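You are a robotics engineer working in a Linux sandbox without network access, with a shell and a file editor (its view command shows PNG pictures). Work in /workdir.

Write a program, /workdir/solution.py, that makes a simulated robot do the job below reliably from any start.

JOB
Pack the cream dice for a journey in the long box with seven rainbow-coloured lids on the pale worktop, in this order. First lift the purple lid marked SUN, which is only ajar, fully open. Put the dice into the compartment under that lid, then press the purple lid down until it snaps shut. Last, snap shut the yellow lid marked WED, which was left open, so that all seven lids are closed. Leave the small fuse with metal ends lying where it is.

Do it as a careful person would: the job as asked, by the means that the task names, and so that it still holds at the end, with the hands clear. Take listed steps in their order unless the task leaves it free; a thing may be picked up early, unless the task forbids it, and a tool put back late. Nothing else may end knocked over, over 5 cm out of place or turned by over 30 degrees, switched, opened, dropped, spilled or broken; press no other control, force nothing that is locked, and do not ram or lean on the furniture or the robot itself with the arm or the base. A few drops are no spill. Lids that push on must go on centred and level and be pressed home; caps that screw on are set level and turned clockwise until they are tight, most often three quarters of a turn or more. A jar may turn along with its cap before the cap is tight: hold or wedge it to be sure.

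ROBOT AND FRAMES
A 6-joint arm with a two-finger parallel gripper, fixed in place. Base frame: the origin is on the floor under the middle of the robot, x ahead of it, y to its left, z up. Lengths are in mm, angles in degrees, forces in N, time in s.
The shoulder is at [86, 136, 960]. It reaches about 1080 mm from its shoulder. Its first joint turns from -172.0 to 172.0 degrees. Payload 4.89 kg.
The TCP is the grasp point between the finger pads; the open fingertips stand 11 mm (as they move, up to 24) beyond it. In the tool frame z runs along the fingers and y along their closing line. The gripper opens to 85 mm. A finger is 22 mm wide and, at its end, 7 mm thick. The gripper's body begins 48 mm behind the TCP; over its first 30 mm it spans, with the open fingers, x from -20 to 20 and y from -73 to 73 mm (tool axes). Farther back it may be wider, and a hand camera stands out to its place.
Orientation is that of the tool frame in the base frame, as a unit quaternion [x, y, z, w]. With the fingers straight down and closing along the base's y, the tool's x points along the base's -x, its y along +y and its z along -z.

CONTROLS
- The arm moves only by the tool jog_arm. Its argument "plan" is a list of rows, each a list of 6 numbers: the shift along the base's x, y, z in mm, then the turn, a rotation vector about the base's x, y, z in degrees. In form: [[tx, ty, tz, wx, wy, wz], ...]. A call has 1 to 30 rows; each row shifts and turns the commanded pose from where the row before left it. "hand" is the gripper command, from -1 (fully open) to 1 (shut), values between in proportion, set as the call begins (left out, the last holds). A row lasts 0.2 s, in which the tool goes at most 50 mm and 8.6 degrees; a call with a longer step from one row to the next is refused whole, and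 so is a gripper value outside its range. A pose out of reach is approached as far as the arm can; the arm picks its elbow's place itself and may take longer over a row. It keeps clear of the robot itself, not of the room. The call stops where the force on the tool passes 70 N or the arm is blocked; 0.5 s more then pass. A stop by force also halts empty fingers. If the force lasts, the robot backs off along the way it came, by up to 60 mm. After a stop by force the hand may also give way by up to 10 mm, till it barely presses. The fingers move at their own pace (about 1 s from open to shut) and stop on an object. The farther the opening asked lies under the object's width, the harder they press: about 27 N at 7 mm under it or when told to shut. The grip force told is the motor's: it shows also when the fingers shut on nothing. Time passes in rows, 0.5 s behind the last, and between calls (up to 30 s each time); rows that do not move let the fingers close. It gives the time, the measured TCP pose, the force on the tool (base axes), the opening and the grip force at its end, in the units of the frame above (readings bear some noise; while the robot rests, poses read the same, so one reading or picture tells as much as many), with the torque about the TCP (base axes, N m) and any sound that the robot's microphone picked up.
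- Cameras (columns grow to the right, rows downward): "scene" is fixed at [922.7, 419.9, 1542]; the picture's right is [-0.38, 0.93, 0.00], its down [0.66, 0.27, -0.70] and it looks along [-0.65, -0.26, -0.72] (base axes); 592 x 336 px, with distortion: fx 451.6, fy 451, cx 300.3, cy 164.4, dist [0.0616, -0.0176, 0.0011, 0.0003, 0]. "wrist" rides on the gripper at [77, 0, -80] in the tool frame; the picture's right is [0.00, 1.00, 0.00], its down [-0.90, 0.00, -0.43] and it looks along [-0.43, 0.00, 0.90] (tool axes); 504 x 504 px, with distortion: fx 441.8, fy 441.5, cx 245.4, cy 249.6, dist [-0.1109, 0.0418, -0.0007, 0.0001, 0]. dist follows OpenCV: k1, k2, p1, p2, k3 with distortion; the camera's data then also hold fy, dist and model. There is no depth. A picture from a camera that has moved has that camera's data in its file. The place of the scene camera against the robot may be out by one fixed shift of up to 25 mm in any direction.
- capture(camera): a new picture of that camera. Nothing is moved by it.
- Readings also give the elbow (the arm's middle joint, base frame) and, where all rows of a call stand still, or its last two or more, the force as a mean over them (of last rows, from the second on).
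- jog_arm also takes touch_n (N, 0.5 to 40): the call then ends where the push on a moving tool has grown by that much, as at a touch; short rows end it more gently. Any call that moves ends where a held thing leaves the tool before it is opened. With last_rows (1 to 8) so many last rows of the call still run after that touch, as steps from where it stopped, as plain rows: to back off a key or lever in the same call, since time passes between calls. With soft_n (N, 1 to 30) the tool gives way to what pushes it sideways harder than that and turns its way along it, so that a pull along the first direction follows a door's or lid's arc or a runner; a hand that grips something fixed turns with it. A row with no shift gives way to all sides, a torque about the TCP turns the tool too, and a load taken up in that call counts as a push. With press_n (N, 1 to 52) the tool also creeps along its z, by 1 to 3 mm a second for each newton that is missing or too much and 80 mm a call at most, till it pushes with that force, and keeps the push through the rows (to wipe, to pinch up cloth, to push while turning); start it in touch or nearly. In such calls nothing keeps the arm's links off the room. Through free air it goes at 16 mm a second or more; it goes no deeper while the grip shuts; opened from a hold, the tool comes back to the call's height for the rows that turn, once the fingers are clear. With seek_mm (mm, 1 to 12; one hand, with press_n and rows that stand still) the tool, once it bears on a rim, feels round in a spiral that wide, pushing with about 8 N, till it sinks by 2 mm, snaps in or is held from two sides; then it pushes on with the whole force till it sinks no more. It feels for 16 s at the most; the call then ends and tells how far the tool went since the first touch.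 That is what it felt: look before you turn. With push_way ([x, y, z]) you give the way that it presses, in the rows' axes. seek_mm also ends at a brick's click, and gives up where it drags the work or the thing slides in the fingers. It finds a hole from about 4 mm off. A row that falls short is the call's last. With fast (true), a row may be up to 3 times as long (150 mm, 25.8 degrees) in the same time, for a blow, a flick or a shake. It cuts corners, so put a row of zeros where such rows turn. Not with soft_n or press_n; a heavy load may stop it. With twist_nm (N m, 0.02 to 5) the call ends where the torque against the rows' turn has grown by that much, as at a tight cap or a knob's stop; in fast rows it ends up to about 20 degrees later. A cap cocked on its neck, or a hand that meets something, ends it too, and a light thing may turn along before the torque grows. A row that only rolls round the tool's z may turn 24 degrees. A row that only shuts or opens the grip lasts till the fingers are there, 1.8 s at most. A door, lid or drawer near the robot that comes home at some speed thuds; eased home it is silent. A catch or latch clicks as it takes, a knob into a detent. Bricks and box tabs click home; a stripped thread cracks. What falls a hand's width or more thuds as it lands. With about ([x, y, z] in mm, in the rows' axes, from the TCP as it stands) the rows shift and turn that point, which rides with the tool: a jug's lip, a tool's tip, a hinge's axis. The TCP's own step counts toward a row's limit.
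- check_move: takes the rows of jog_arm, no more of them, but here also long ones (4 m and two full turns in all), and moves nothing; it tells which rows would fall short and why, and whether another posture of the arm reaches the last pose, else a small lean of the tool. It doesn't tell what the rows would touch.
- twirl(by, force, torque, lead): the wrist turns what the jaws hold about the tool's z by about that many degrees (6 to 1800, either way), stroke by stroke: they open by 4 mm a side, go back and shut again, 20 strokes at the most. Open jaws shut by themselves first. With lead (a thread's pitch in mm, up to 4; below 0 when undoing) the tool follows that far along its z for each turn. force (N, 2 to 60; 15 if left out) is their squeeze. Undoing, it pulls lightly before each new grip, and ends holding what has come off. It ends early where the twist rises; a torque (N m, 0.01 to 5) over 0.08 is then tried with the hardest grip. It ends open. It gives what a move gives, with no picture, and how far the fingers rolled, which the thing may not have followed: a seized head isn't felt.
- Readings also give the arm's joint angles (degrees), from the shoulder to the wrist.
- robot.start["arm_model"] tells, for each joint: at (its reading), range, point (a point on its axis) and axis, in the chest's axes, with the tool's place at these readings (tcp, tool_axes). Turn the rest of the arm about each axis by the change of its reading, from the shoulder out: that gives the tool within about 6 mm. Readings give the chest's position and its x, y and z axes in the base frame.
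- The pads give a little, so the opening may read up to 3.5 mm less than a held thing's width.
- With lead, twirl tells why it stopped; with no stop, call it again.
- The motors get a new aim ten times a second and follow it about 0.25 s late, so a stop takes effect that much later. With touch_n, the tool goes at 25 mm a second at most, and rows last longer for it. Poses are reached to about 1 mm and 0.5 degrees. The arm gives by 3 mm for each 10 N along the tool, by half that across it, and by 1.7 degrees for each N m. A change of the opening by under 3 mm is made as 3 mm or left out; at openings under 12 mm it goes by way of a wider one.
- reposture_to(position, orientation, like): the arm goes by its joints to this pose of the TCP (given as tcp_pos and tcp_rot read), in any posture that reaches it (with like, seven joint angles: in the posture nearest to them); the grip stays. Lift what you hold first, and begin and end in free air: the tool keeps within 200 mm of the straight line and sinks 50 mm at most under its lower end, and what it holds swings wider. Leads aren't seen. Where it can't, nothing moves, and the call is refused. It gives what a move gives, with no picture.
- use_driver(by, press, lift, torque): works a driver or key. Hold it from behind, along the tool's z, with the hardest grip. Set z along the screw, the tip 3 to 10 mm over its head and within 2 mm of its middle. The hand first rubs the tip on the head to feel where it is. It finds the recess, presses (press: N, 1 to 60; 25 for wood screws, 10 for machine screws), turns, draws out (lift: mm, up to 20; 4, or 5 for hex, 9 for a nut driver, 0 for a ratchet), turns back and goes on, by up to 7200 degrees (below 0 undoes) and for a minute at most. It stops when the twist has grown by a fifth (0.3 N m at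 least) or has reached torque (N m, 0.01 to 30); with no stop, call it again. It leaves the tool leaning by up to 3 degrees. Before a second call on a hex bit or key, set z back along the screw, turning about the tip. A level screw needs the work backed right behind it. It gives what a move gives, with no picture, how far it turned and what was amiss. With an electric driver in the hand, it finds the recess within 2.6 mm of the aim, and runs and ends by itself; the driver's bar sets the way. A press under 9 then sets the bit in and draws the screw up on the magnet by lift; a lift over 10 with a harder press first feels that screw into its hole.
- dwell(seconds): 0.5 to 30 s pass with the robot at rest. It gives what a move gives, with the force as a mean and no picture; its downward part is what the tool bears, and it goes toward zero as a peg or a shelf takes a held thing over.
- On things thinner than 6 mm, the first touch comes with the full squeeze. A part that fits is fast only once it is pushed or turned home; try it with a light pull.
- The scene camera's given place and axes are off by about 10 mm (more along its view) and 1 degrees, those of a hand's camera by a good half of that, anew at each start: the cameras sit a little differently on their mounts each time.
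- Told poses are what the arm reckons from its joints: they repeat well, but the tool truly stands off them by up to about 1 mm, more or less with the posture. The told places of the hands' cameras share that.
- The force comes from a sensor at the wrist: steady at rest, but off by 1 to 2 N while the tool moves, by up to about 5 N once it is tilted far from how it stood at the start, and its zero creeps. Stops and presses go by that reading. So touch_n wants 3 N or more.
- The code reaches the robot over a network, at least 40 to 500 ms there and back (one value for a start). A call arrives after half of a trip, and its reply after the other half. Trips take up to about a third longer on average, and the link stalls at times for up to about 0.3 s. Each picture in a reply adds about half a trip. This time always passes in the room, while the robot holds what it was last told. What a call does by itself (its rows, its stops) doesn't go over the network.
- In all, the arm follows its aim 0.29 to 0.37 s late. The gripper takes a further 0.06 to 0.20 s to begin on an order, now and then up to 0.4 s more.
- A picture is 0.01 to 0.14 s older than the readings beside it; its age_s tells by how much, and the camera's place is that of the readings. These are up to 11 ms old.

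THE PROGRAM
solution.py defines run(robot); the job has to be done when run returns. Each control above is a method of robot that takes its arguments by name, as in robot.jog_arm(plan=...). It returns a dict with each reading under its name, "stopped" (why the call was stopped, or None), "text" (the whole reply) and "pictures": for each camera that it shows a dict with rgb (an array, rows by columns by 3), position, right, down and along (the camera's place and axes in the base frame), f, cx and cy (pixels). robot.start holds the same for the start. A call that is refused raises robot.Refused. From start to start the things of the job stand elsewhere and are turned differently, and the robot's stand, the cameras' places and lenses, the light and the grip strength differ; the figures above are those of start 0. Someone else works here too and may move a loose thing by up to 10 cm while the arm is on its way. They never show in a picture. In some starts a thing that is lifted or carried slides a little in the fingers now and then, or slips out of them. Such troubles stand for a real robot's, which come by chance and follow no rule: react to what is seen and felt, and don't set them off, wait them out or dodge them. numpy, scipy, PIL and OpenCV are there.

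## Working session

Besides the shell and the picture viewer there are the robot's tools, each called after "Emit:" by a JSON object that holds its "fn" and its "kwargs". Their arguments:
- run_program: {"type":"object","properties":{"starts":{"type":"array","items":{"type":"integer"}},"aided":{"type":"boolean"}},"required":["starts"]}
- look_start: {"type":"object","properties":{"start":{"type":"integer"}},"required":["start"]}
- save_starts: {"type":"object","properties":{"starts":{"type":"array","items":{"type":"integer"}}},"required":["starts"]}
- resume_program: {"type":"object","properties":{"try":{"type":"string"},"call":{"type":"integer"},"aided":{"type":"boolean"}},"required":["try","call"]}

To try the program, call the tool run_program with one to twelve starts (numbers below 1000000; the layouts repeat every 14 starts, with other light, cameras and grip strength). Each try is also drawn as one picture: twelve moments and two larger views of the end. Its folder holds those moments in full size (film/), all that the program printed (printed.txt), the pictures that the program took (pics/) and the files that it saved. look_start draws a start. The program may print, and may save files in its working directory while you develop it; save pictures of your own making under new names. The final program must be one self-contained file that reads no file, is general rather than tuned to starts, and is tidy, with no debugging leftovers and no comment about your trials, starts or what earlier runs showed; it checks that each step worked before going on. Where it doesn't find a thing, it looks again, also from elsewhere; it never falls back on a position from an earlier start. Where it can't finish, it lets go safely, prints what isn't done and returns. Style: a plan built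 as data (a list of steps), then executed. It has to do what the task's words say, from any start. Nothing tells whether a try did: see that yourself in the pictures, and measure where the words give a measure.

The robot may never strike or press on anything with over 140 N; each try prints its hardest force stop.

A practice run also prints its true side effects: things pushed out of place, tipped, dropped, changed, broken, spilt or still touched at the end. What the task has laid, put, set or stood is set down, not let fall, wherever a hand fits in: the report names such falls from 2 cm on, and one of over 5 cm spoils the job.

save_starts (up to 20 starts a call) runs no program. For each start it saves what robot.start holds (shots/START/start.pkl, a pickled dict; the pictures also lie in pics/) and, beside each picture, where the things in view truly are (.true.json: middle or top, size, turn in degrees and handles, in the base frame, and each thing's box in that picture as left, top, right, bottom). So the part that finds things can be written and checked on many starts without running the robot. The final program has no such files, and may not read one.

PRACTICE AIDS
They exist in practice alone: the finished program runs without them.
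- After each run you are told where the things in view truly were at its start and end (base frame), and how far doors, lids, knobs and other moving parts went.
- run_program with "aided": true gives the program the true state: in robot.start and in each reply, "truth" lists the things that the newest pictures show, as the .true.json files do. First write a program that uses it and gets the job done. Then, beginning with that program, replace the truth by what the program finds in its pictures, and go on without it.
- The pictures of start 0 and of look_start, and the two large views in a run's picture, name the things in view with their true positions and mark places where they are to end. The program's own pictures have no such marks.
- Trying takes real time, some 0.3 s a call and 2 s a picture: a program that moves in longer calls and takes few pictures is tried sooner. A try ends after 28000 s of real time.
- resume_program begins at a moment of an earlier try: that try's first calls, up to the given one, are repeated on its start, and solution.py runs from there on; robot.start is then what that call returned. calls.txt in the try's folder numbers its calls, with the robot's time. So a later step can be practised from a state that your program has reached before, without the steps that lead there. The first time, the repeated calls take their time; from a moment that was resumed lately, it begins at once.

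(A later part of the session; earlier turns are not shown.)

View /workdir/m_scene.png

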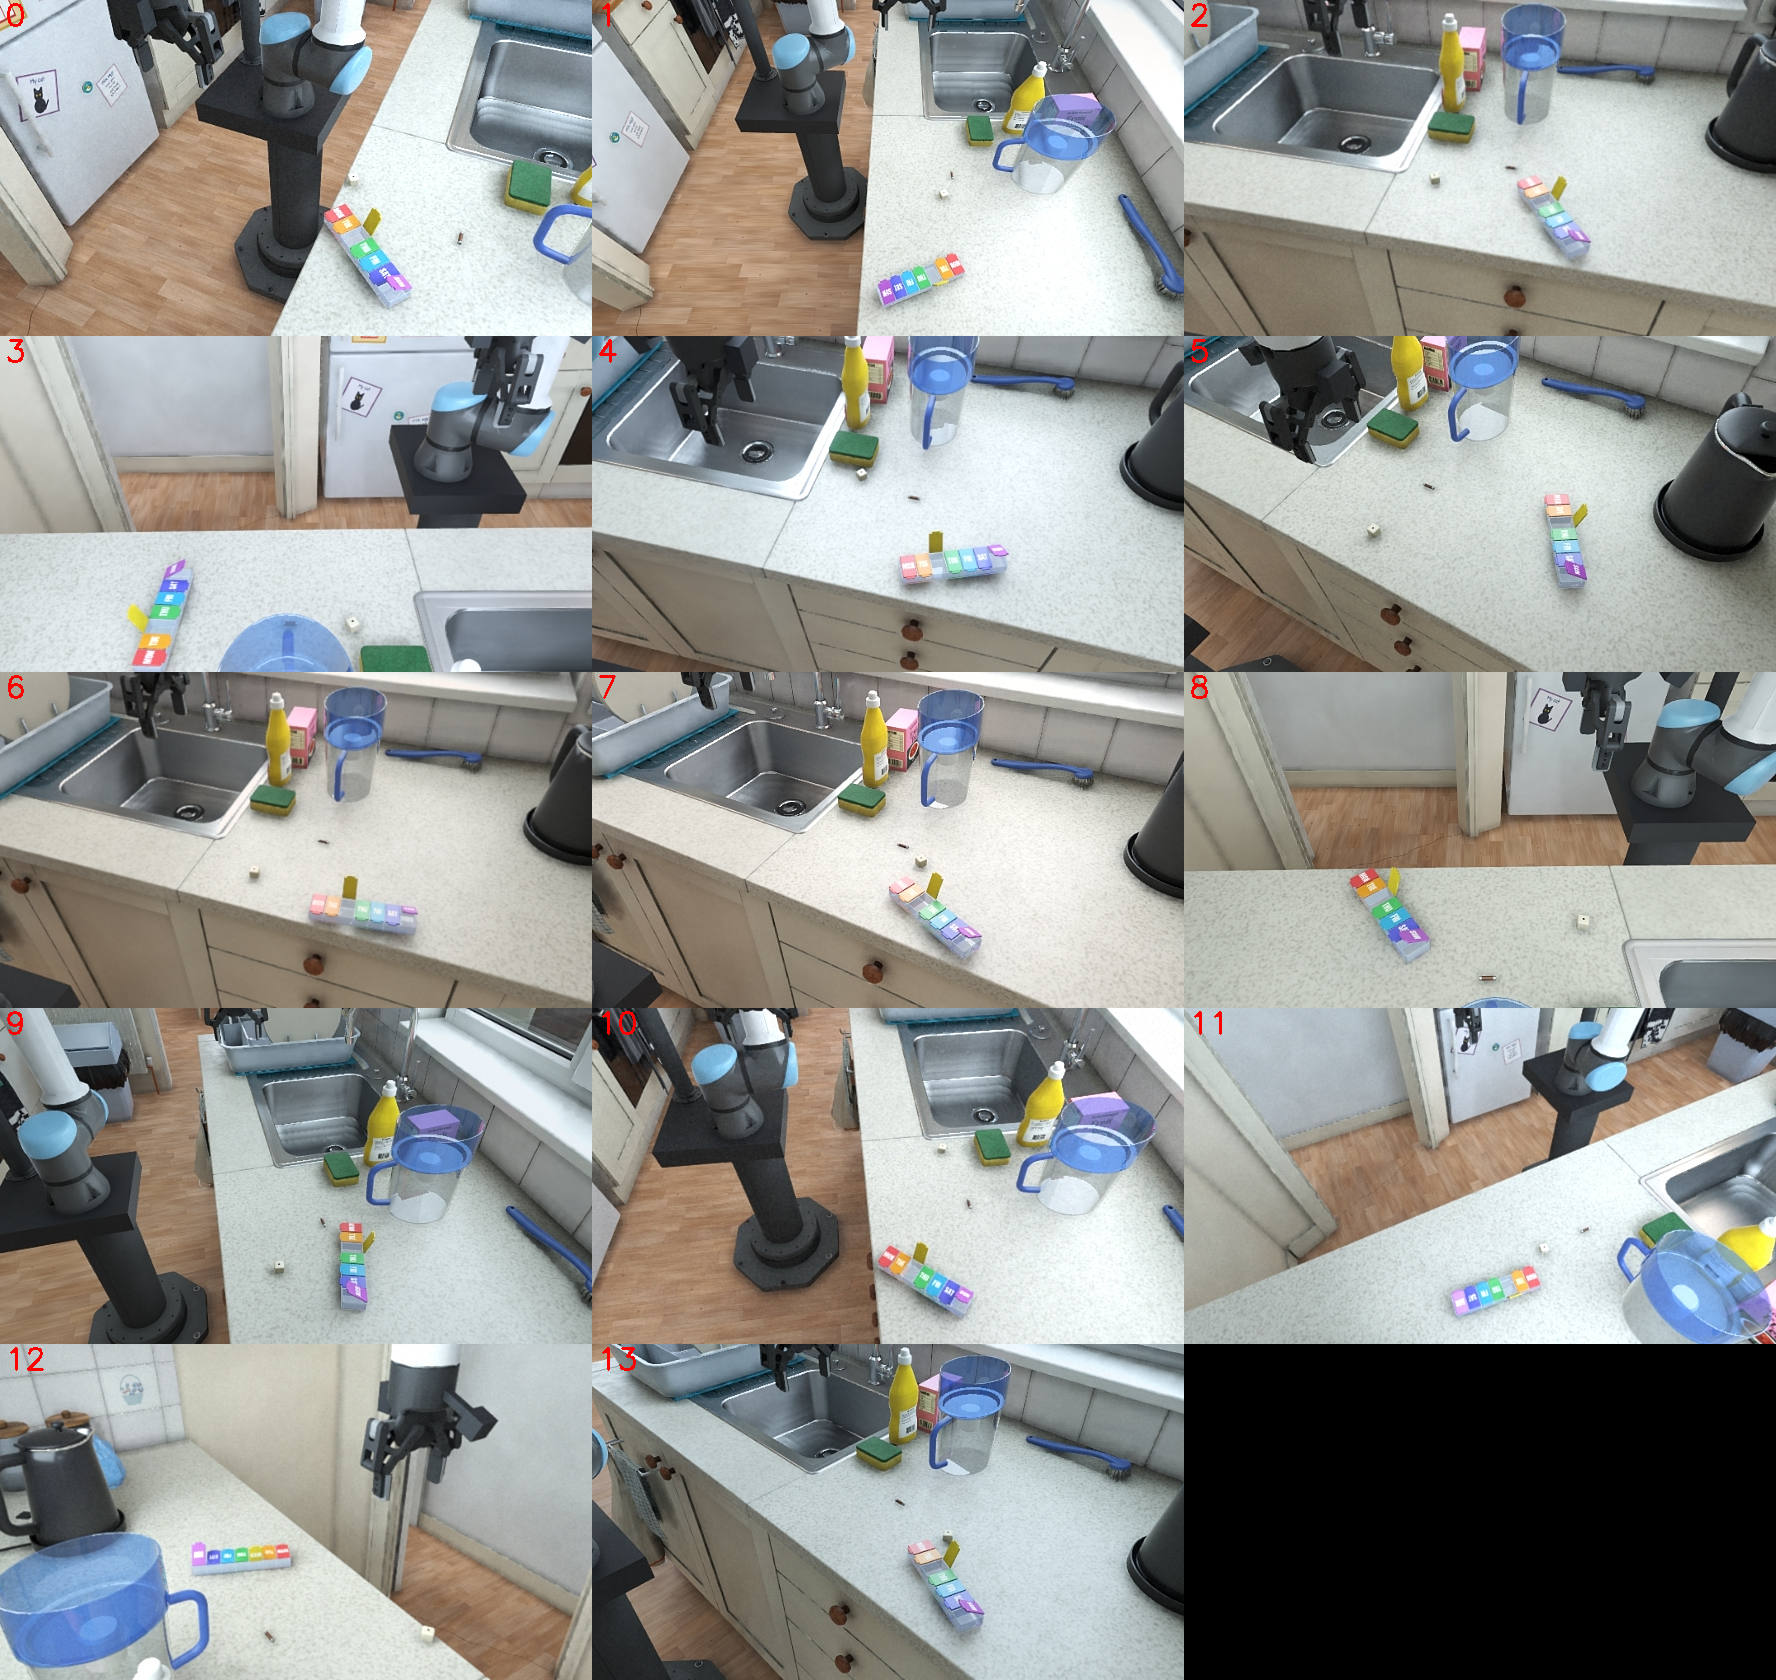

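View /workdir/m_wrist.png

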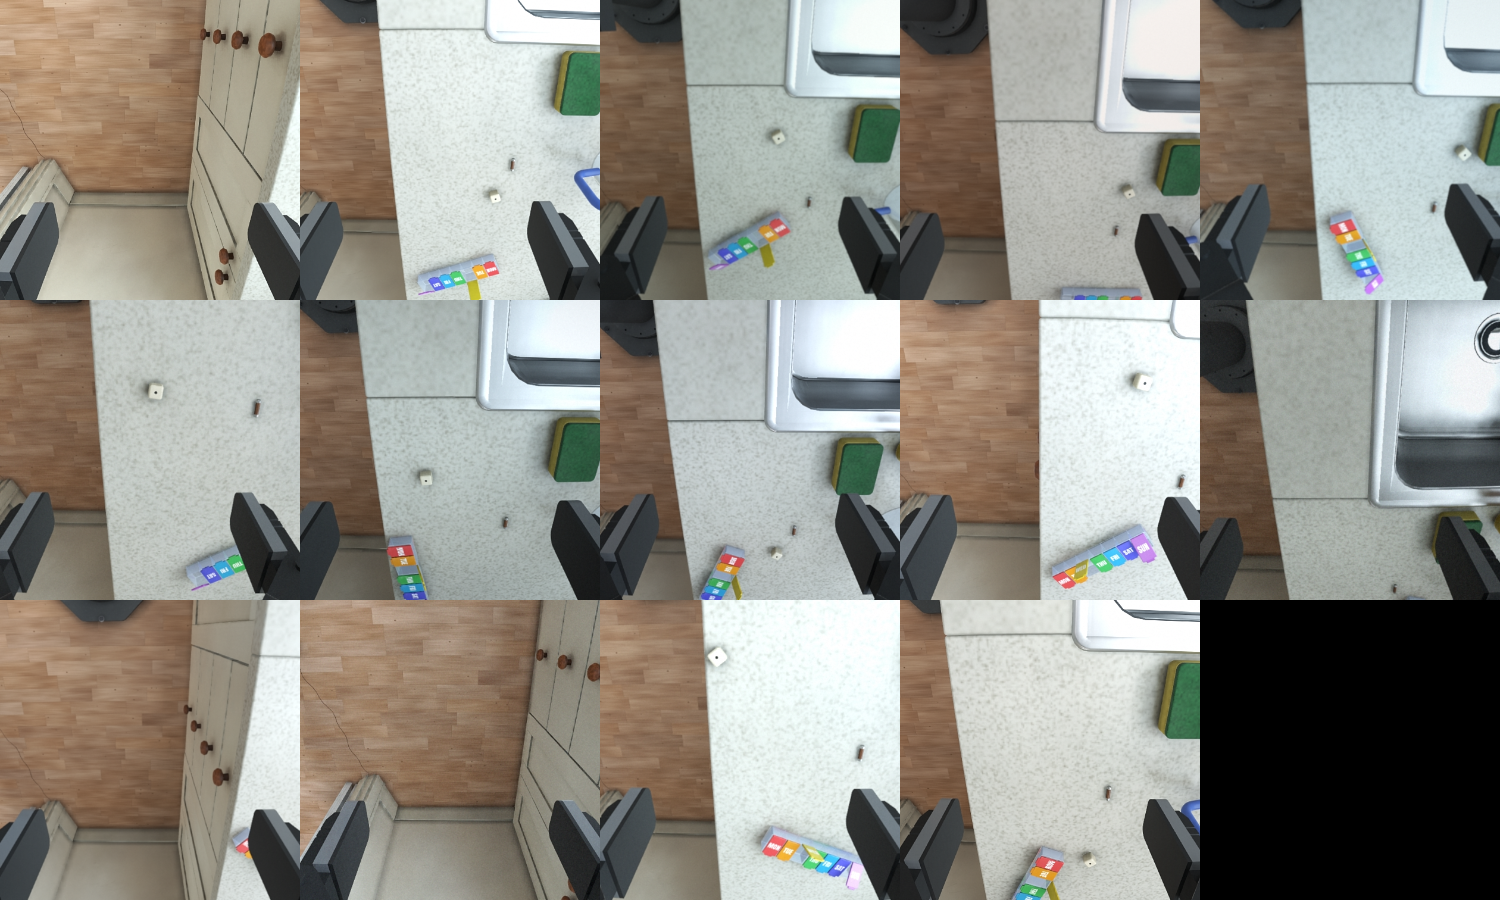

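```bash
cd /workdir; python3 -c "
import json,pickle
for i in range(14):
    T={}
    for c in ('scene','wrist'):
        for t in json.load(open(f'shots/{i}/pics/000_{c}.true.json'))['things']:
            T.setdefault(t['name'],t)
    d=pickle.load(open(f'shots/{i}/start.pkl','rb'))
    print('==',i,d['tcp_pos'],d['tcp_rot'],d['joint angles'],d['chest position'])
    for n,t in T.items():
        if 'lid' in n and not ('Sun' in n or 'Wed' in n): continue
        print('  ',n,{k:v for k,v in t.items() if k not in('name','box','moves','shut_open')})
"
```

```text
== 0 [518.9, 49.4, 1189.0] [0.0, 1.0, -0.001, 0.0] [-10.7, -6.4, 0.0, 89.2, 82.9, 90.1, -10.7] [0.0, -0.0, 959.8]
   morning pill box Sunday lid {'centre': [562.0, 406.0, 947.0], 'handles': [[577.0, 394.0, 958.0]], 'axis': [-0.62, -0.78, 0.0], 'pivot': [548.0, 417.0, 933.0], 'now': 35.0}
   wooden dice {'centre': [371.0, 277.0, 919.0], 'size': [18.0, 18.0, 18.0], 'yaw': -56.0, 'tilt': 0, 'foot_top_z': [910.0, 928.0]}
   pill box {'top': [565.0, 404.0, 912.0], 'size': [18.0, 32.0], 'yaw': 51.0}
   morning pill box Wednesday lid {'centre': [477.0, 341.0, 954.0], 'handles': [[472.0, 345.0, 975.0]], 'axis': [-0.62, -0.78, 0.0], 'pivot': [483.0, 336.0, 933.0], 'now': 110.0}
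   morning pill box {'centre': [516.0, 343.0, 921.0], 'size': [184.0, 42.0, 22.0], 'yaw': 51.0, 'tilt': 0, 'foot_top_z': [910.0, 932.0]}
== 1 [318.5, 351.6, 1244.0] [0.0, 1.0, 0.0, 0.0] [35.8, -8.4, 0.0, 82.8, 74.4, 90.0, 35.8] [-0.1, -0.2, 960.0]
   morning pill box Sunday lid {'centre': [783.0, 316.0, 947.0], 'handles': [[766.0, 309.0, 958.0]], 'axis': [-0.38, 0.92, 0.0], 'pivot': [799.0, 323.0, 933.0], 'now': 35.0}
   wooden dice {'centre': [535.0, 452.0, 919.0], 'size': [18.0, 18.0, 18.0], 'yaw': -161.0, 'tilt': 0, 'foot_top_z': [910.0, 928.0]}
   pill box {'top': [780.0, 315.0, 912.0], 'size': [18.0, 32.0], 'yaw': -68.0}
   morning pill box Wednesday lid {'centre': [767.0, 422.0, 954.0], 'handles': [[773.0, 425.0, 975.0]], 'axis': [-0.38, 0.92, 0.0], 'pivot': [760.0, 419.0, 933.0], 'now': 110.0}
   washing-up sponge {'centre': [320.0, 570.0, 926.0], 'corners': [[365.0, 540.0, 939.0], [365.0, 600.0, 913.0], [275.0, 600.0, 913.0], [275.0, 540.0, 913.0]], 'top_z': 942.0}
   thirteen amp fuse {'centre': [470.0, 480.0, 913.0], 'size': [7.0, 25.0, 6.0], 'yaw': -90.0, 'tilt': 0, 'foot_top_z': [910.0, 916.0]}
   washing-up liquid {'centre': [295.0, 680.0, 1022.0], 'size': [78.0, 50.0, 225.0], 'yaw': -90.0, 'tilt': 0, 'foot_top_z': [910.0, 1135.0]}
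   filter jug funnel {'centre': [470.0, 700.0, 1065.0], 'size': [165.0, 129.0, 135.0], 'yaw': -90.0, 'tilt': 0, 'foot_top_z': [998.0, 1133.0]}
== 2 [239.0, 409.6, 1235.9] [-0.001, 1.0, 0.0, 0.0] [48.9, -7.2, 0.0, 83.0, 75.8, 90.0, 48.9] [0.0, 0.1, 959.9]
   morning pill box Sunday lid {'centre': [613.0, 351.0, 947.0], 'handles': [[598.0, 340.0, 958.0]], 'axis': [-0.6, 0.8, 0.0], 'pivot': [627.0, 362.0, 933.0], 'now': 35.0}
   wooden dice {'centre': [329.0, 460.0, 919.0], 'size': [18.0, 18.0, 18.0], 'yaw': -58.0, 'tilt': 0, 'foot_top_z': [910.0, 928.0]}
   pill box {'top': [610.0, 349.0, 912.0], 'size': [18.0, 32.0], 'yaw': -53.0}
   morning pill box Wednesday lid {'centre': [571.0, 449.0, 954.0], 'handles': [[576.0, 453.0, 975.0]], 'axis': [-0.6, 0.8, 0.0], 'pivot': [564.0, 444.0, 933.0], 'now': 110.0}
   washing-up sponge {'centre': [320.0, 620.0, 926.0], 'corners': [[365.0, 590.0, 939.0], [365.0, 650.0, 913.0], [275.0, 650.0, 913.0], [275.0, 590.0, 913.0]], 'top_z': 942.0}
   washing-up liquid {'centre': [295.0, 730.0, 1022.0], 'size': [78.0, 50.0, 225.0], 'yaw': -90.0, 'tilt': 0, 'foot_top_z': [910.0, 1135.0]}
   thirteen amp fuse {'centre': [470.0, 530.0, 913.0], 'size': [7.0, 25.0, 6.0], 'yaw': -90.0, 'tilt': 0, 'foot_top_z': [910.0, 916.0]}
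   filter jug funnel {'centre': [470.0, 750.0, 1065.0], 'size': [165.0, 129.0, 135.0], 'yaw': -90.0, 'tilt': 0, 'foot_top_z': [998.0, 1133.0]}
== 3 [186.0, 436.2, 1225.4] [0.0, 1.0, 0.0, 0.0] [56.7, -6.6, 0.0, 84.0, 77.5, 90.0, 56.7] [-0.0, 0.1, 960.0]
   morning pill box Sunday lid {'centre': [666.0, 491.0, 947.0], 'handles': [[648.0, 492.0, 958.0]], 'axis': [0.07, 1.0, 0.0], 'pivot': [684.0, 490.0, 933.0], 'now': 35.0}
   wooden dice {'centre': [372.0, 587.0, 919.0], 'size': [18.0, 18.0, 18.0], 'yaw': 29.0, 'tilt': 0, 'foot_top_z': [910.0, 928.0]}
   pill box {'top': [663.0, 491.0, 912.0], 'size': [18.0, 32.0], 'yaw': -94.0}
   morning pill box Wednesday lid {'centre': [699.0, 593.0, 954.0], 'handles': [[705.0, 593.0, 975.0]], 'axis': [0.07, 1.0, 0.0], 'pivot': [691.0, 594.0, 933.0], 'now': 110.0}
   washing-up sponge {'centre': [320.0, 670.0, 926.0], 'corners': [[365.0, 640.0, 939.0], [365.0, 700.0, 913.0], [275.0, 700.0, 913.0], [275.0, 640.0, 913.0]], 'top_z': 942.0}
   washing-up liquid {'centre': [295.0, 780.0, 1022.0], 'size': [78.0, 50.0, 225.0], 'yaw': -90.0, 'tilt': 0, 'foot_top_z': [910.0, 1135.0]}
   thirteen amp fuse {'centre': [470.0, 580.0, 913.0], 'size': [7.0, 25.0, 6.0], 'yaw': -90.0, 'tilt': 0, 'foot_top_z': [910.0, 916.0]}
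== 4 [290.5, 374.4, 1203.7] [-0.001, 1.0, 0.0, 0.001] [40.7, -9.1, 0.0, 89.4, 80.3, 90.1, 40.6] [-0.1, -0.1, 960.0]
   morning pill box Sunday lid {'centre': [689.0, 424.0, 947.0], 'handles': [[696.0, 407.0, 958.0]], 'axis': [-0.93, -0.37, 0.0], 'pivot': [683.0, 441.0, 933.0], 'now': 35.0}
   wooden dice {'centre': [404.0, 558.0, 919.0], 'size': [18.0, 18.0, 18.0], 'yaw': 137.0, 'tilt': 0, 'foot_top_z': [910.0, 928.0]}
   pill box {'top': [690.0, 421.0, 912.0], 'size': [18.0, 32.0], 'yaw': 22.0}
   morning pill box Wednesday lid {'centre': [583.0, 409.0, 954.0], 'handles': [[581.0, 415.0, 975.0]], 'axis': [-0.93, -0.37, 0.0], 'pivot': [586.0, 402.0, 933.0], 'now': 110.0}
   washing-up sponge {'centre': [370.0, 620.0, 926.0], 'corners': [[415.0, 590.0, 939.0], [415.0, 650.0, 913.0], [325.0, 650.0, 913.0], [325.0, 590.0, 913.0]], 'top_z': 942.0}
   thirteen amp fuse {'centre': [520.0, 530.0, 913.0], 'size': [7.0, 25.0, 6.0], 'yaw': -90.0, 'tilt': 0, 'foot_top_z': [910.0, 916.0]}
   washing-up liquid {'centre': [345.0, 730.0, 1022.0], 'size': [78.0, 50.0, 225.0], 'yaw': -90.0, 'tilt': 0, 'foot_top_z': [910.0, 1135.0]}
   morning pill box {'centre': [618.0, 392.0, 921.0], 'size': [184.0, 42.0, 22.0], 'yaw': 22.0, 'tilt': 0, 'foot_top_z': [910.0, 932.0]}
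== 5 [395.1, 376.0, 1168.0] [0.0, 1.0, 0.0, 0.0] [32.9, -0.8, 0.0, 87.1, 86.3, 90.0, 32.9] [-0.0, 0.1, 960.0]
   morning pill box Sunday lid {'centre': [746.0, 477.0, 947.0], 'handles': [[730.0, 467.0, 958.0]], 'axis': [-0.54, 0.84, 0.0], 'pivot': [761.0, 487.0, 933.0], 'now': 35.0}
   wooden dice {'centre': [396.0, 390.0, 919.0], 'size': [18.0, 18.0, 18.0], 'yaw': 172.0, 'tilt': 0, 'foot_top_z': [910.0, 928.0]}
   pill box {'top': [743.0, 475.0, 912.0], 'size': [18.0, 32.0], 'yaw': -57.0}
   morning pill box Wednesday lid {'centre': [712.0, 578.0, 954.0], 'handles': [[717.0, 582.0, 975.0]], 'axis': [-0.54, 0.84, 0.0], 'pivot': [705.0, 574.0, 933.0], 'now': 110.0}
   thirteen amp fuse {'centre': [420.0, 530.0, 913.0], 'size': [7.0, 25.0, 6.0], 'yaw': -90.0, 'tilt': 0, 'foot_top_z': [910.0, 916.0]}
   washing-up sponge {'centre': [270.0, 620.0, 926.0], 'corners': [[315.0, 590.0, 939.0], [315.0, 650.0, 913.0], [225.0, 650.0, 913.0], [225.0, 590.0, 913.0]], 'top_z': 942.0}
   filter jug funnel {'centre': [420.0, 750.0, 1065.0], 'size': [165.0, 129.0, 135.0], 'yaw': -90.0, 'tilt': 0, 'foot_top_z': [998.0, 1133.0]}
   filter jug {'centre': [420.0, 722.0, 985.0], 'size': [210.0, 121.0, 150.0], 'yaw': -90.0, 'tilt': 0, 'foot_top_z': [910.0, 1060.0]}
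   washing-up liquid {'centre': [245.0, 730.0, 1022.0], 'size': [78.0, 50.0, 225.0], 'yaw': -90.0, 'tilt': 0, 'foot_top_z': [910.0, 1135.0]}
   morning pill box {'centre': [701.0, 541.0, 921.0], 'size': [184.0, 42.0, 22.0], 'yaw': -57.0, 'tilt': 0, 'foot_top_z': [910.0, 932.0]}
   kitchen drawer unit top drawer {'centre': [470.0, 569.0, 772.0], 'handles': [[470.0, 306.0, 795.0]], 'axis': [0.0, -1.0, 0.0], 'now': 0.0}
== 6 [269.5, 421.0, 1203.2] [0.0, 1.0, 0.0, 0.0] [47.0, -4.9, 0.0, 85.8, 80.9, 90.0, 47.0] [-0.0, 0.1, 960.0]
   morning pill box Sunday lid {'centre': [720.0, 368.0, 947.0], 'handles': [[722.0, 350.0, 958.0]], 'axis': [-0.99, -0.14, 0.0], 'pivot': [717.0, 386.0, 933.0], 'now': 35.0}
   wooden dice {'centre': [421.0, 393.0, 919.0], 'size': [18.0, 18.0, 18.0], 'yaw': -84.0, 'tilt': 0, 'foot_top_z': [910.0, 928.0]}
   pill box {'top': [720.0, 365.0, 912.0], 'size': [18.0, 32.0], 'yaw': 8.0}
   morning pill box Wednesday lid {'centre': [613.0, 379.0, 954.0], 'handles': [[612.0, 386.0, 975.0]], 'axis': [-0.99, -0.14, 0.0], 'pivot': [614.0, 371.0, 933.0], 'now': 110.0}
   washing-up sponge {'centre': [370.0, 620.0, 926.0], 'corners': [[415.0, 590.0, 939.0], [415.0, 650.0, 913.0], [325.0, 650.0, 913.0], [325.0, 590.0, 913.0]], 'top_z': 942.0}
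   washing-up liquid {'centre': [345.0, 730.0, 1022.0], 'size': [78.0, 50.0, 225.0], 'yaw': -90.0, 'tilt': 0, 'foot_top_z': [910.0, 1135.0]}
   thirteen amp fuse {'centre': [520.0, 530.0, 913.0], 'size': [7.0, 25.0, 6.0], 'yaw': -90.0, 'tilt': 0, 'foot_top_z': [910.0, 916.0]}
   filter jug funnel {'centre': [520.0, 750.0, 1065.0], 'size': [165.0, 129.0, 135.0], 'yaw': -90.0, 'tilt': 0, 'foot_top_z': [998.0, 1133.0]}
== 7 [186.4, 436.2, 1215.5] [0.0, 1.0, 0.0, 0.0] [56.7, -6.8, 0.0, 85.7, 78.9, 90.0, 56.7] [-0.0, -0.0, 960.1]
   morning pill box Sunday lid {'centre': [673.0, 353.0, 947.0], 'handles': [[666.0, 336.0, 958.0]], 'axis': [-0.92, 0.38, 0.0], 'pivot': [680.0, 370.0, 933.0], 'now': 35.0}
   wooden dice {'centre': [525.0, 498.0, 919.0], 'size': [18.0, 18.0, 18.0], 'yaw': -123.0, 'tilt': 0, 'foot_top_z': [910.0, 928.0]}
   pill box {'top': [672.0, 350.0, 912.0], 'size': [18.0, 32.0], 'yaw': -22.0}
   morning pill box Wednesday lid {'centre': [587.0, 417.0, 954.0], 'handles': [[590.0, 423.0, 975.0]], 'axis': [-0.92, 0.38, 0.0], 'pivot': [584.0, 409.0, 933.0], 'now': 110.0}
   washing-up sponge {'centre': [320.0, 620.0, 926.0], 'corners': [[365.0, 590.0, 939.0], [365.0, 650.0, 913.0], [275.0, 650.0, 913.0], [275.0, 590.0, 913.0]], 'top_z': 942.0}
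   washing-up liquid {'centre': [295.0, 730.0, 1022.0], 'size': [78.0, 50.0, 225.0], 'yaw': -90.0, 'tilt': 0, 'foot_top_z': [910.0, 1135.0]}
   thirteen amp fuse {'centre': [470.0, 530.0, 913.0], 'size': [7.0, 25.0, 6.0], 'yaw': -90.0, 'tilt': 0, 'foot_top_z': [910.0, 916.0]}
   kitchen sink tap spout {'centre': [6.0, 847.0, 1182.0], 'handles': [[6.0, 735.0, 1146.0]], 'axis': [0.0, 0.0, 1.0], 'pivot': [6.0, 925.0, 1002.0], 'now': 0.0}
== 8 [371.1, 375.8, 1174.1] [0.0, 1.0, 0.0, 0.0] [34.4, -2.9, 0.0, 88.3, 85.4, 90.0, 34.4] [0.1, 0.1, 959.9]
   morning pill box Sunday lid {'centre': [626.0, 529.0, 947.0], 'handles': [[641.0, 540.0, 958.0]], 'axis': [0.59, -0.81, 0.0], 'pivot': [612.0, 518.0, 933.0], 'now': 35.0}
   wooden dice {'centre': [367.0, 490.0, 919.0], 'size': [18.0, 18.0, 18.0], 'yaw': -13.0, 'tilt': 0, 'foot_top_z': [910.0, 928.0]}
   pill box {'top': [629.0, 531.0, 912.0], 'size': [18.0, 32.0], 'yaw': 126.0}
   morning pill box Wednesday lid {'centre': [667.0, 430.0, 954.0], 'handles': [[662.0, 426.0, 975.0]], 'axis': [0.59, -0.81, 0.0], 'pivot': [674.0, 434.0, 933.0], 'now': 110.0}
   thirteen amp fuse {'centre': [520.0, 580.0, 913.0], 'size': [7.0, 25.0, 6.0], 'yaw': -90.0, 'tilt': 0, 'foot_top_z': [910.0, 916.0]}
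   washing-up sponge {'centre': [370.0, 670.0, 926.0], 'corners': [[415.0, 640.0, 939.0], [415.0, 700.0, 913.0], [325.0, 700.0, 913.0], [325.0, 640.0, 913.0]], 'top_z': 942.0}
   morning pill box {'centre': [675.0, 468.0, 921.0], 'size': [184.0, 42.0, 22.0], 'yaw': 126.0, 'tilt': 0, 'foot_top_z': [910.0, 932.0]}
== 9 [20.7, 474.0, 1182.6] [0.0, 1.0, 0.0, 0.0] [78.4, -4.5, 0.0, 88.5, 84.0, 90.0, 78.4] [0.2, -0.2, 960.0]
   morning pill box Sunday lid {'centre': [615.0, 581.0, 947.0], 'handles': [[609.0, 563.0, 958.0]], 'axis': [-0.95, 0.31, 0.0], 'pivot': [621.0, 597.0, 933.0], 'now': 35.0}
   wooden dice {'centre': [515.0, 465.0, 919.0], 'size': [18.0, 18.0, 18.0], 'yaw': -98.0, 'tilt': 0, 'foot_top_z': [910.0, 928.0]}
   pill box {'top': [614.0, 578.0, 912.0], 'size': [18.0, 32.0], 'yaw': -18.0}
   morning pill box Wednesday lid {'centre': [524.0, 638.0, 954.0], 'handles': [[527.0, 644.0, 975.0]], 'axis': [-0.95, 0.31, 0.0], 'pivot': [522.0, 630.0, 933.0], 'now': 110.0}
   washing-up sponge {'centre': [270.0, 670.0, 926.0], 'corners': [[315.0, 640.0, 939.0], [315.0, 700.0, 913.0], [225.0, 700.0, 913.0], [225.0, 640.0, 913.0]], 'top_z': 942.0}
   washing-up liquid {'centre': [245.0, 780.0, 1022.0], 'size': [78.0, 50.0, 225.0], 'yaw': -90.0, 'tilt': 0, 'foot_top_z': [910.0, 1135.0]}
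   kitchen sink tap spout {'centre': [-44.0, 897.0, 1182.0], 'handles': [[-44.0, 785.0, 1146.0]], 'axis': [0.0, 0.0, 1.0], 'pivot': [-44.0, 975.0, 1002.0], 'now': 0.0}
== 10 [335.1, 195.6, 1235.4] [0.001, 1.0, 0.001, 0.002] [12.0, -22.5, 0.0, 94.0, 71.7, 89.9, 12.0] [-0.0, -0.2, 959.9]
   morning pill box Sunday lid {'centre': [736.0, 513.0, 947.0], 'handles': [[751.0, 501.0, 958.0]], 'axis': [-0.64, -0.77, 0.0], 'pivot': [723.0, 524.0, 933.0], 'now': 35.0}
   wooden dice {'centre': [354.0, 553.0, 919.0], 'size': [18.0, 18.0, 18.0], 'yaw': -27.0, 'tilt': 0, 'foot_top_z': [910.0, 928.0]}
   pill box {'top': [739.0, 511.0, 912.0], 'size': [18.0, 32.0], 'yaw': 50.0}
   morning pill box Wednesday lid {'centre': [650.0, 450.0, 954.0], 'handles': [[645.0, 454.0, 975.0]], 'axis': [-0.64, -0.77, 0.0], 'pivot': [656.0, 444.0, 933.0], 'now': 110.0}
== 11 [511.5, 26.8, 1143.7] [0.0, 1.0, 0.0, 0.0] [-13.8, -8.1, 0.0, 97.4, 89.3, 90.0, -13.8] [-0.1, 0.1, 960.0]
   morning pill box Sunday lid {'centre': [804.0, 610.0, 947.0], 'handles': [[801.0, 591.0, 958.0]], 'axis': [-0.99, 0.13, 0.0], 'pivot': [806.0, 627.0, 933.0], 'now': 35.0}
   wooden dice {'centre': [585.0, 579.0, 919.0], 'size': [18.0, 18.0, 18.0], 'yaw': 170.0, 'tilt': 0, 'foot_top_z': [910.0, 928.0]}
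   pill box {'top': [803.0, 607.0, 912.0], 'size': [18.0, 32.0], 'yaw': -8.0}
   morning pill box Wednesday lid {'centre': [704.0, 649.0, 954.0], 'handles': [[705.0, 656.0, 975.0]], 'axis': [-0.99, 0.13, 0.0], 'pivot': [703.0, 641.0, 933.0], 'now': 110.0}
== 12 [424.0, 366.4, 1171.3] [0.0, 1.0, 0.0, 0.0] [30.2, 1.1, 0.0, 84.8, 85.9, 90.1, 30.2] [-0.1, 0.1, 959.9]
   morning pill box Sunday lid {'centre': [743.0, 552.0, 947.0], 'handles': [[760.0, 544.0, 958.0]], 'axis': [-0.42, -0.91, 0.0], 'pivot': [727.0, 559.0, 933.0], 'now': 35.0}
   wooden dice {'centre': [387.0, 328.0, 919.0], 'size': [18.0, 18.0, 18.0], 'yaw': -53.0, 'tilt': 0, 'foot_top_z': [910.0, 928.0]}
   pill box {'top': [746.0, 551.0, 912.0], 'size': [18.0, 32.0], 'yaw': 65.0}
   morning pill box Wednesday lid {'centre': [676.0, 468.0, 954.0], 'handles': [[670.0, 471.0, 975.0]], 'axis': [-0.42, -0.91, 0.0], 'pivot': [683.0, 465.0, 933.0], 'now': 110.0}
   thirteen amp fuse {'centre': [520.0, 530.0, 913.0], 'size': [7.0, 25.0, 6.0], 'yaw': -90.0, 'tilt': 0, 'foot_top_z': [910.0, 916.0]}
   morning pill box {'centre': [713.0, 480.0, 921.0], 'size': [184.0, 42.0, 22.0], 'yaw': 65.0, 'tilt': 0, 'foot_top_z': [910.0, 932.0]}
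   filter jug funnel {'centre': [520.0, 750.0, 1065.0], 'size': [165.0, 129.0, 135.0], 'yaw': -90.0, 'tilt': 0, 'foot_top_z': [998.0, 1133.0]}
   washing-up liquid {'centre': [345.0, 730.0, 1022.0], 'size': [78.0, 50.0, 225.0], 'yaw': -90.0, 'tilt': 0, 'foot_top_z': [910.0, 1135.0]}
   filter jug {'centre': [520.0, 722.0, 985.0], 'size': [210.0, 121.0, 150.0], 'yaw': -90.0, 'tilt': 0, 'foot_top_z': [910.0, 1060.0]}
== 13 [365.6, 440.3, 1162.1] [0.0, 1.0, 0.0, 0.0] [40.8, 3.7, 0.0, 83.4, 87.1, 90.0, 40.8] [0.0, 0.1, 959.9]
   morning pill box Sunday lid {'centre': [798.0, 384.0, 947.0], 'handles': [[791.0, 367.0, 958.0]], 'axis': [-0.92, 0.38, 0.0], 'pivot': [805.0, 400.0, 933.0], 'now': 35.0}
   wooden dice {'centre': [659.0, 511.0, 919.0], 'size': [18.0, 18.0, 18.0], 'yaw': 35.0, 'tilt': 0, 'foot_top_z': [910.0, 928.0]}
   pill box {'top': [797.0, 381.0, 912.0], 'size': [18.0, 32.0], 'yaw': -23.0}
   morning pill box Wednesday lid {'centre': [712.0, 448.0, 954.0], 'handles': [[715.0, 454.0, 975.0]], 'axis': [-0.92, 0.38, 0.0], 'pivot': [709.0, 440.0, 933.0], 'now': 110.0}
   washing-up sponge {'centre': [370.0, 620.0, 926.0], 'corners': [[415.0, 590.0, 939.0], [415.0, 650.0, 913.0], [325.0, 650.0, 913.0], [325.0, 590.0, 913.0]], 'top_z': 942.0}
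   thirteen amp fuse {'centre': [520.0, 530.0, 913.0], 'size': [7.0, 25.0, 6.0], 'yaw': -90.0, 'tilt': 0, 'foot_top_z': [910.0, 916.0]}
   washing-up liquid {'centre': [345.0, 730.0, 1022.0], 'size': [78.0, 50.0, 225.0], 'yaw': -90.0, 'tilt': 0, 'foot_top_z': [910.0, 1135.0]}
   filter jug funnel {'centre': [520.0, 750.0, 1065.0], 'size': [165.0, 129.0, 135.0], 'yaw': -90.0, 'tilt': 0, 'foot_top_z': [998.0, 1133.0]}
   filter jug {'centre': [520.0, 722.0, 985.0], 'size': [210.0, 121.0, 150.0], 'yaw': -90.0, 'tilt': 0, 'foot_top_z': [910.0, 1060.0]}
   morning pill box {'centre': [725.0, 411.0, 921.0], 'size': [184.0, 42.0, 22.0], 'yaw': -23.0, 'tilt': 0, 'foot_top_z': [910.0, 932.0]}
```

```bash
mkdir -p /workdir/dev; cd /workdir; cat > dev/motion.py <<'EOF'
import numpy as np, pickle, json
from scipy.spatial.transform import Rotation as Rot

def down(yaw):
    """tool pointing down, its x (camera side) along the heading yaw"""
    c,s=np.cos(np.radians(yaw)),np.sin(np.radians(yaw))
    return np.array([[c,s,0],[s,-c,0],[0,0,-1.]])
class Arm:
    def __init__(s,robot):
        s.r=robot; s.last=robot.start; s.n=0; s.log=[]
    @property
    def p(s): return np.array(s.last['tcp_pos'],float)
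    @property
    def R(s): return Rot.from_quat(s.last['tcp_rot']).as_matrix()
    def jog(s,rows,**k):
        rows=[[float(x) for x in r] for r in rows]
        for i in range(0,len(rows),30):
            s.last=s.r.jog_arm(plan=rows[i:i+30],**k)
            if s.last['stopped']: break
        l=s.last
        print('t',l['t'],'p',l['tcp_pos'],'F',l['wrist_force'],'w',l['gripper_width'],l['grip_force'],'stop',l['stopped'],'snd',l.get('sound'),'J',l.get('joint angles'))
        return s.last
    def go(s,p,R=None,step=40,**k):
        R=s.R if R is None else R
        d=np.array(p)-s.p; w=np.degrees(Rot.from_matrix(R@s.R.T).as_rotvec())
        n=int(max(1,np.ceil(np.linalg.norm(d)/step),np.ceil(np.linalg.norm(w)/8)))
        return s.jog([np.r_[d,w]/n]*n,**k)
    def snap(s,cam='wrist',tag=''):
        r=s.r.capture(camera=cam)
        s.log.append(dict(tag=tag,cam=cam,pic=r['pictures'][cam],p=s.p,R=s.R,w=s.last['gripper_width'],truth=r.get('truth')))
        pickle.dump(s.log,open('log.pkl','wb'))
        return r
def thing(r,name):
    for t in r['truth']:
        if t['name']==name: return t
EOF
cat dev/motion.py > solution.py; cat >> solution.py <<'EOF'
def run(robot):
    a=Arm(robot)
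    print(type(robot.start['truth']))
    T=robot.start['truth']
    if isinstance(T,dict): print(T.keys())
    c=thing(robot.start,'pill box'); yaw=c['yaw']; S=np.array(c['top'])
    u=np.array([np.cos(np.radians(yaw)),np.sin(np.radians(yaw)),0]); v=np.array([-u[1],u[0],0]); z=np.array([0,0,1.])
    D=np.array(thing(robot.start,'wooden dice')['centre'])
    r=a.go(S-78*u+z*200,down(yaw+180)); print(r['text']); print(r.keys(), r['pictures'].keys())
    r=a.snap(); print(r['text'],r.keys())
    a.go(S-60*u+z*110); a.snap()
    a.go(S+z*80); a.snap()
    a.go(S+z*80,down(yaw+180),hand=0.5); a.snap()
    a.go(S+z*80,down(yaw+270),hand=-1); a.snap()
    a.go(S+z*80-52*u,down(yaw+270)); a.snap()
    a.go(S+z*80-20*v,down(yaw+180),hand=1); a.jog([[0]*6]*5);a.snap()
    a.go(S+z*80,down(yaw+90),hand=-1); a.snap()
    a.go(S+z*120,down(yaw+180),hand=-1)
    a.go(D+z*120,down(180),hand=-1); a.snap()
    a.go(D+z*50,down(180),hand=-1); a.snap()
    a.snap('scene')
EOF
```

```text
(no output)
```

Emit:
{"fn": "run_program", "kwargs": {"starts": [4], "aided": true}}

```text
start 4: the program ran to its end; ended at 31 s after 23 calls; force stops 0; side effects: none; picture: runs/002_start4/film.png
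truly, at the start (base frame, mm): morning pill box Sunday lid middle [689.0, 424.0, 947.0], turned to 35.0 degrees (shut 0.0, open 125.0); wooden dice middle [404.0, 558.0, 919.0], turned 137.0 degrees; pill box top [690.0, 421.0, 912.0], turned 22.0 degrees; morning pill box Wednesday lid middle [583.0, 409.0, 954.0], turned to 110.0 degrees (shut 0.0, open 125.0); morning pill box Monday lid middle [546.0, 362.0, 934.0], turned to -0.0 degrees (shut 0.0, open 125.0); washing-up sponge middle [370.0, 620.0, 926.0]; morning pill box Tuesday lid middle [570.0, 372.0, 934.0], turned to -0.0 degrees (shut 0.0, open 125.0); thirteen amp fuse middle [520.0, 530.0, 913.0], turned -90.0 degrees; washing-up liquid middle [345.0, 730.0, 1022.0], turned -90.0 degrees; morning pill box Thursday lid middle [618.0, 391.0, 934.0], turned to -0.0 degrees (shut 0.0, open 125.0); morning pill box middle [618.0, 392.0, 921.0], turned 22.0 degrees; morning pill box Friday lid middle [643.0, 401.0, 934.0], turned to -0.0 degrees (shut 0.0, open 125.0)
truly, at the end (base frame, mm): morning pill box Sunday lid middle [689.0, 424.0, 947.0], turned to 35.0 degrees (shut 0.0, open 125.0); wooden dice middle [477.0, 530.0, 919.0], turned 129.0 degrees; pill box top [690.0, 421.0, 912.0], turned 22.0 degrees; morning pill box Wednesday lid middle [583.0, 409.0, 954.0], turned to 110.0 degrees (shut 0.0, open 125.0); washing-up sponge middle [370.0, 620.0, 926.0]; thirteen amp fuse middle [520.0, 530.0, 913.0], turned -90.0 degrees; filter jug middle [520.0, 722.0, 985.0], turned -90.0 degrees; filter jug funnel middle [520.0, 750.0, 1065.0], turned -90.0 degrees; morning pill box Monday lid middle [546.0, 362.0, 934.0], turned to -0.0 degrees (shut 0.0, open 125.0); morning pill box Tuesday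 lid middle [570.0, 372.0, 934.0], turned to -0.0 degrees (shut 0.0, open 125.0); kitchen drawer unit top drawer middle [570.0, 569.0, 772.0], slid to 0.0 (shut 0.0, open 500.0); morning pill box Thursday lid middle [618.0, 391.0, 934.0], turned to -0.0 degrees (shut 0.0, open 125.0); morning pill box middle [618.0, 392.0, 921.0], turned 22.0 degrees; morning pill box Friday lid middle [643.0, 401.0, 934.0], turned to -0.0 degrees (shut 0.0, open 125.0); box of fruit tea middle [360.0, 850.0, 970.0], turned -85.0 degrees; morning pill box Saturday lid middle [667.0, 410.0, 934.0], turned to -0.0 degrees (shut 0.0, open 125.0)
truly, parts that move: morning pill box Sunday lid turns from 0 (shut) to 125 (open) degrees: 35 at the start, 35 to 35 on the way, 35 at the end; morning pill box Wednesday lid turns from 0 (shut) to 125 (open) degrees: 110 at the start, 110 to 110 on the way, 110 at the end; morning pill box Monday lid turns from 0 (shut) to 125 (open) degrees: -0 at the start, -0 to -0 on the way, -0 at the end; morning pill box Tuesday lid turns from 0 (shut) to 125 (open) degrees: -0 at the start, -0 to -0 on the way, -0 at the end; morning pill box Thursday lid turns from 0 (shut) to 125 (open) degrees: -0 at the start, -0 to -0 on the way, -0 at the end; morning pill box Friday lid turns from 0 (shut) to 125 (open) degrees: -0 at the start, -0 to -0 on the way, -0 at the end; morning pill box Saturday lid turns from 0 (shut) to 125 (open) degrees: -0 at the start, -0 to -0 on the way, -0 at the end; kitchen drawer unit top drawer slides from 0 (shut) to 500 (open) mm: 0 at the start, 0 to 0 on the way, 0 at the end
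<class 'list'>
t 2.6 p [618.1, 391.8, 1111.4] F [-0.1, -0.7, 0.1] w 85.1 0.0 stop None snd None J [23.7, 24.6, 0.0, 64.4, 88.9, 89.9, 1.7]
t: 2.6
tcp_pos: [618.1, 391.8, 1111.4]
tcp_rot: [-0.191, 0.982, 0.001, 0.0]
wrist_force: [-0.1, -0.7, 0.1]
wrist_torque: [0.09, -0.03, 0.0]
gripper_width: 85.1
grip_force: 0.0
joint angles: [23.7, 24.6, 0.0, 64.4, 88.9, 89.9, 1.7]
elbow: [219.0, 77.0, 1347.0]
joints allow a turn about the tool's z of: [170.0, -170.0]
chest position: [0.0, -0.1, 960.0]
chest axes: [[1.0, -0.0001, 0.0], [0.0001, 1.0, 0.0], [0.0, 0.0, 1.0]]
dict_keys(['stopped', 'text', 't', 'tcp_pos', 'tcp_rot', 'wrist_force', 'wrist_torque', 'gripper_width', 'grip_force', 'joint angles', 'elbow', "joints allow a turn about the tool's z of", 'chest position', 'chest axes', 'truth', 'pictures']) dict_keys([])
taken dict_keys(['stopped', 'text', 'taken', 'truth', 'pictures'])
t 4.4 p [633.9, 398.4, 1022.3] F [-0.1, -0.3, 0.3] w 85.1 0.1 stop None snd None J [23.7, 28.1, 0.0, 72.3, 100.4, 90.0, 1.7]
t 6.0 p [689.7, 421.1, 992.2] F [0.4, -0.4, 0.2] w 85.1 0.1 stop None snd None J [23.6, 37.5, 0.0, 61.7, 99.2, 90.0, 1.6]
t 8.4 p [691.0, 420.8, 992.0] F [0.3, -0.6, 0.2] w 21.3 0.0 stop None snd None J [23.5, 37.6, 0.0, 61.7, 99.3, 90.0, 1.5]
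t 12.0 p [689.4, 420.3, 992.0] F [-0.1, -0.3, 0.3] w 84.8 0.1 stop None snd None J [23.6, 37.5, 0.0, 61.7, 99.1, 90.2, -88.4]
t 13.6 p [641.8, 402.0, 992.3] F [0.2, 0.1, 0.5] w 84.8 0.2 stop None snd None J [23.8, 30.1, 0.0, 73.7, 103.9, 90.2, -88.1]
t 17.2 p [696.9, 401.8, 992.4] F [0.0, -0.3, 0.3] w 0.0 21.6 stop None snd None J [22.0, 36.8, 0.0, 62.8, 99.7, 89.9, 0.0]
t 19.0 p [697.0, 401.8, 992.4] F [0.2, -0.4, 0.6] w 0.0 21.9 stop None snd None J [22.0, 36.8, 0.0, 62.9, 99.7, 89.9, -0.1]
t 22.6 p [690.2, 421.4, 992.3] F [0.3, -0.4, 0.0] w 85.1 0.1 stop None snd None J [23.6, 37.7, 0.0, 61.5, 99.0, 90.1, 91.4]
t 26.2 p [689.9, 421.6, 1031.4] F [0.2, -0.5, 0.1] w 85.1 0.1 stop None snd None J [23.6, 36.7, 0.0, 57.3, 94.2, 89.9, 1.6]
t 29.0 p [403.8, 557.6, 1038.6] F [0.6, -0.8, 0.1] w 85.1 0.1 stop None snd None J [46.5, 21.7, 0.0, 79.1, 100.6, 89.9, 46.5]
t 30.6 p [404.4, 557.8, 969.2] F [0.3, -0.3, 0.8] w 85.1 0.1 stop None snd None J [46.5, 24.2, 0.0, 86.1, 110.3, 90.1, 46.5]
```

```bash
cd /workdir; ls runs/002_start4 runs/002_start4/pics; cat runs/002_start4/calls.txt | head -30; cat > dev/mont.py <<'EOF'
import sys,cv2,numpy as np
def mont(files,out,cols=3,size=None,labels=None):
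    ims=[cv2.imread(f) if isinstance(f,str) else f for f in files]
    if size: ims=[cv2.resize(i,size,interpolation=cv2.INTER_AREA if size[0]<i.shape[1] else cv2.INTER_CUBIC) for i in ims]
    h=max(i.shape[0] for i in ims); w=max(i.shape[1] for i in ims)
    rows=-(-len(ims)//cols); M=np.zeros((h*rows,w*cols,3),np.uint8)
    for k,i in enumerate(ims):
        y,x=h*(k//cols),w*(k%cols); M[y:y+i.shape[0],x:x+i.shape[1]]=i
        cv2.putText(M,str(labels[k] if labels else k),(x+4,y+16),0,0.5,(0,0,255),1,cv2.LINE_AA)
    cv2.imwrite(out,M)
if __name__=='__main__':
    fs=sys.argv[3:]
    mont(fs,sys.argv[1],int(sys.argv[2]),labels=[f.split('/')[-1][:-4] for f in fs])
EOF
python3 dev/mont.py m.png 3 $(ls runs/002_start4/pics/*wrist.png | tail -n +2| head -9)
```

```text
runs/002_start4:
calls.txt
film
film.png
log.pkl
pics
printed.txt
solution.py

runs/002_start4/pics:
000_scene.json
000_scene.png
000_wrist.json
000_wrist.png
002_wrist.json
002_wrist.png
004_wrist.json
004_wrist.png
007_wrist.json
007_wrist.png
009_wrist.json
009_wrist.png
012_wrist.json
012_wrist.png
014_wrist.json
014_wrist.png
018_wrist.json
018_wrist.png
021_wrist.json
021_wrist.png
025_wrist.json
025_wrist.png
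027_wrist.json
027_wrist.png
028_scene.json
028_scene.png
1 2.6 s jog_arm
2 2.8 s capture
3 4.4 s jog_arm
4 4.6 s capture
5 6.0 s jog_arm
6 6.2 s capture
7 8.4 s jog_arm
8 8.5 s capture
9 12.0 s jog_arm
10 12.2 s capture
11 13.6 s jog_arm
12 13.8 s capture
13 17.2 s jog_arm
14 19.0 s jog_arm
15 19.2 s capture
16 22.6 s jog_arm
17 22.9 s capture
18 26.2 s jog_arm
19 29.0 s jog_arm
20 29.2 s capture
21 30.6 s jog_arm
22 30.8 s capture
23 31.1 s capture
```

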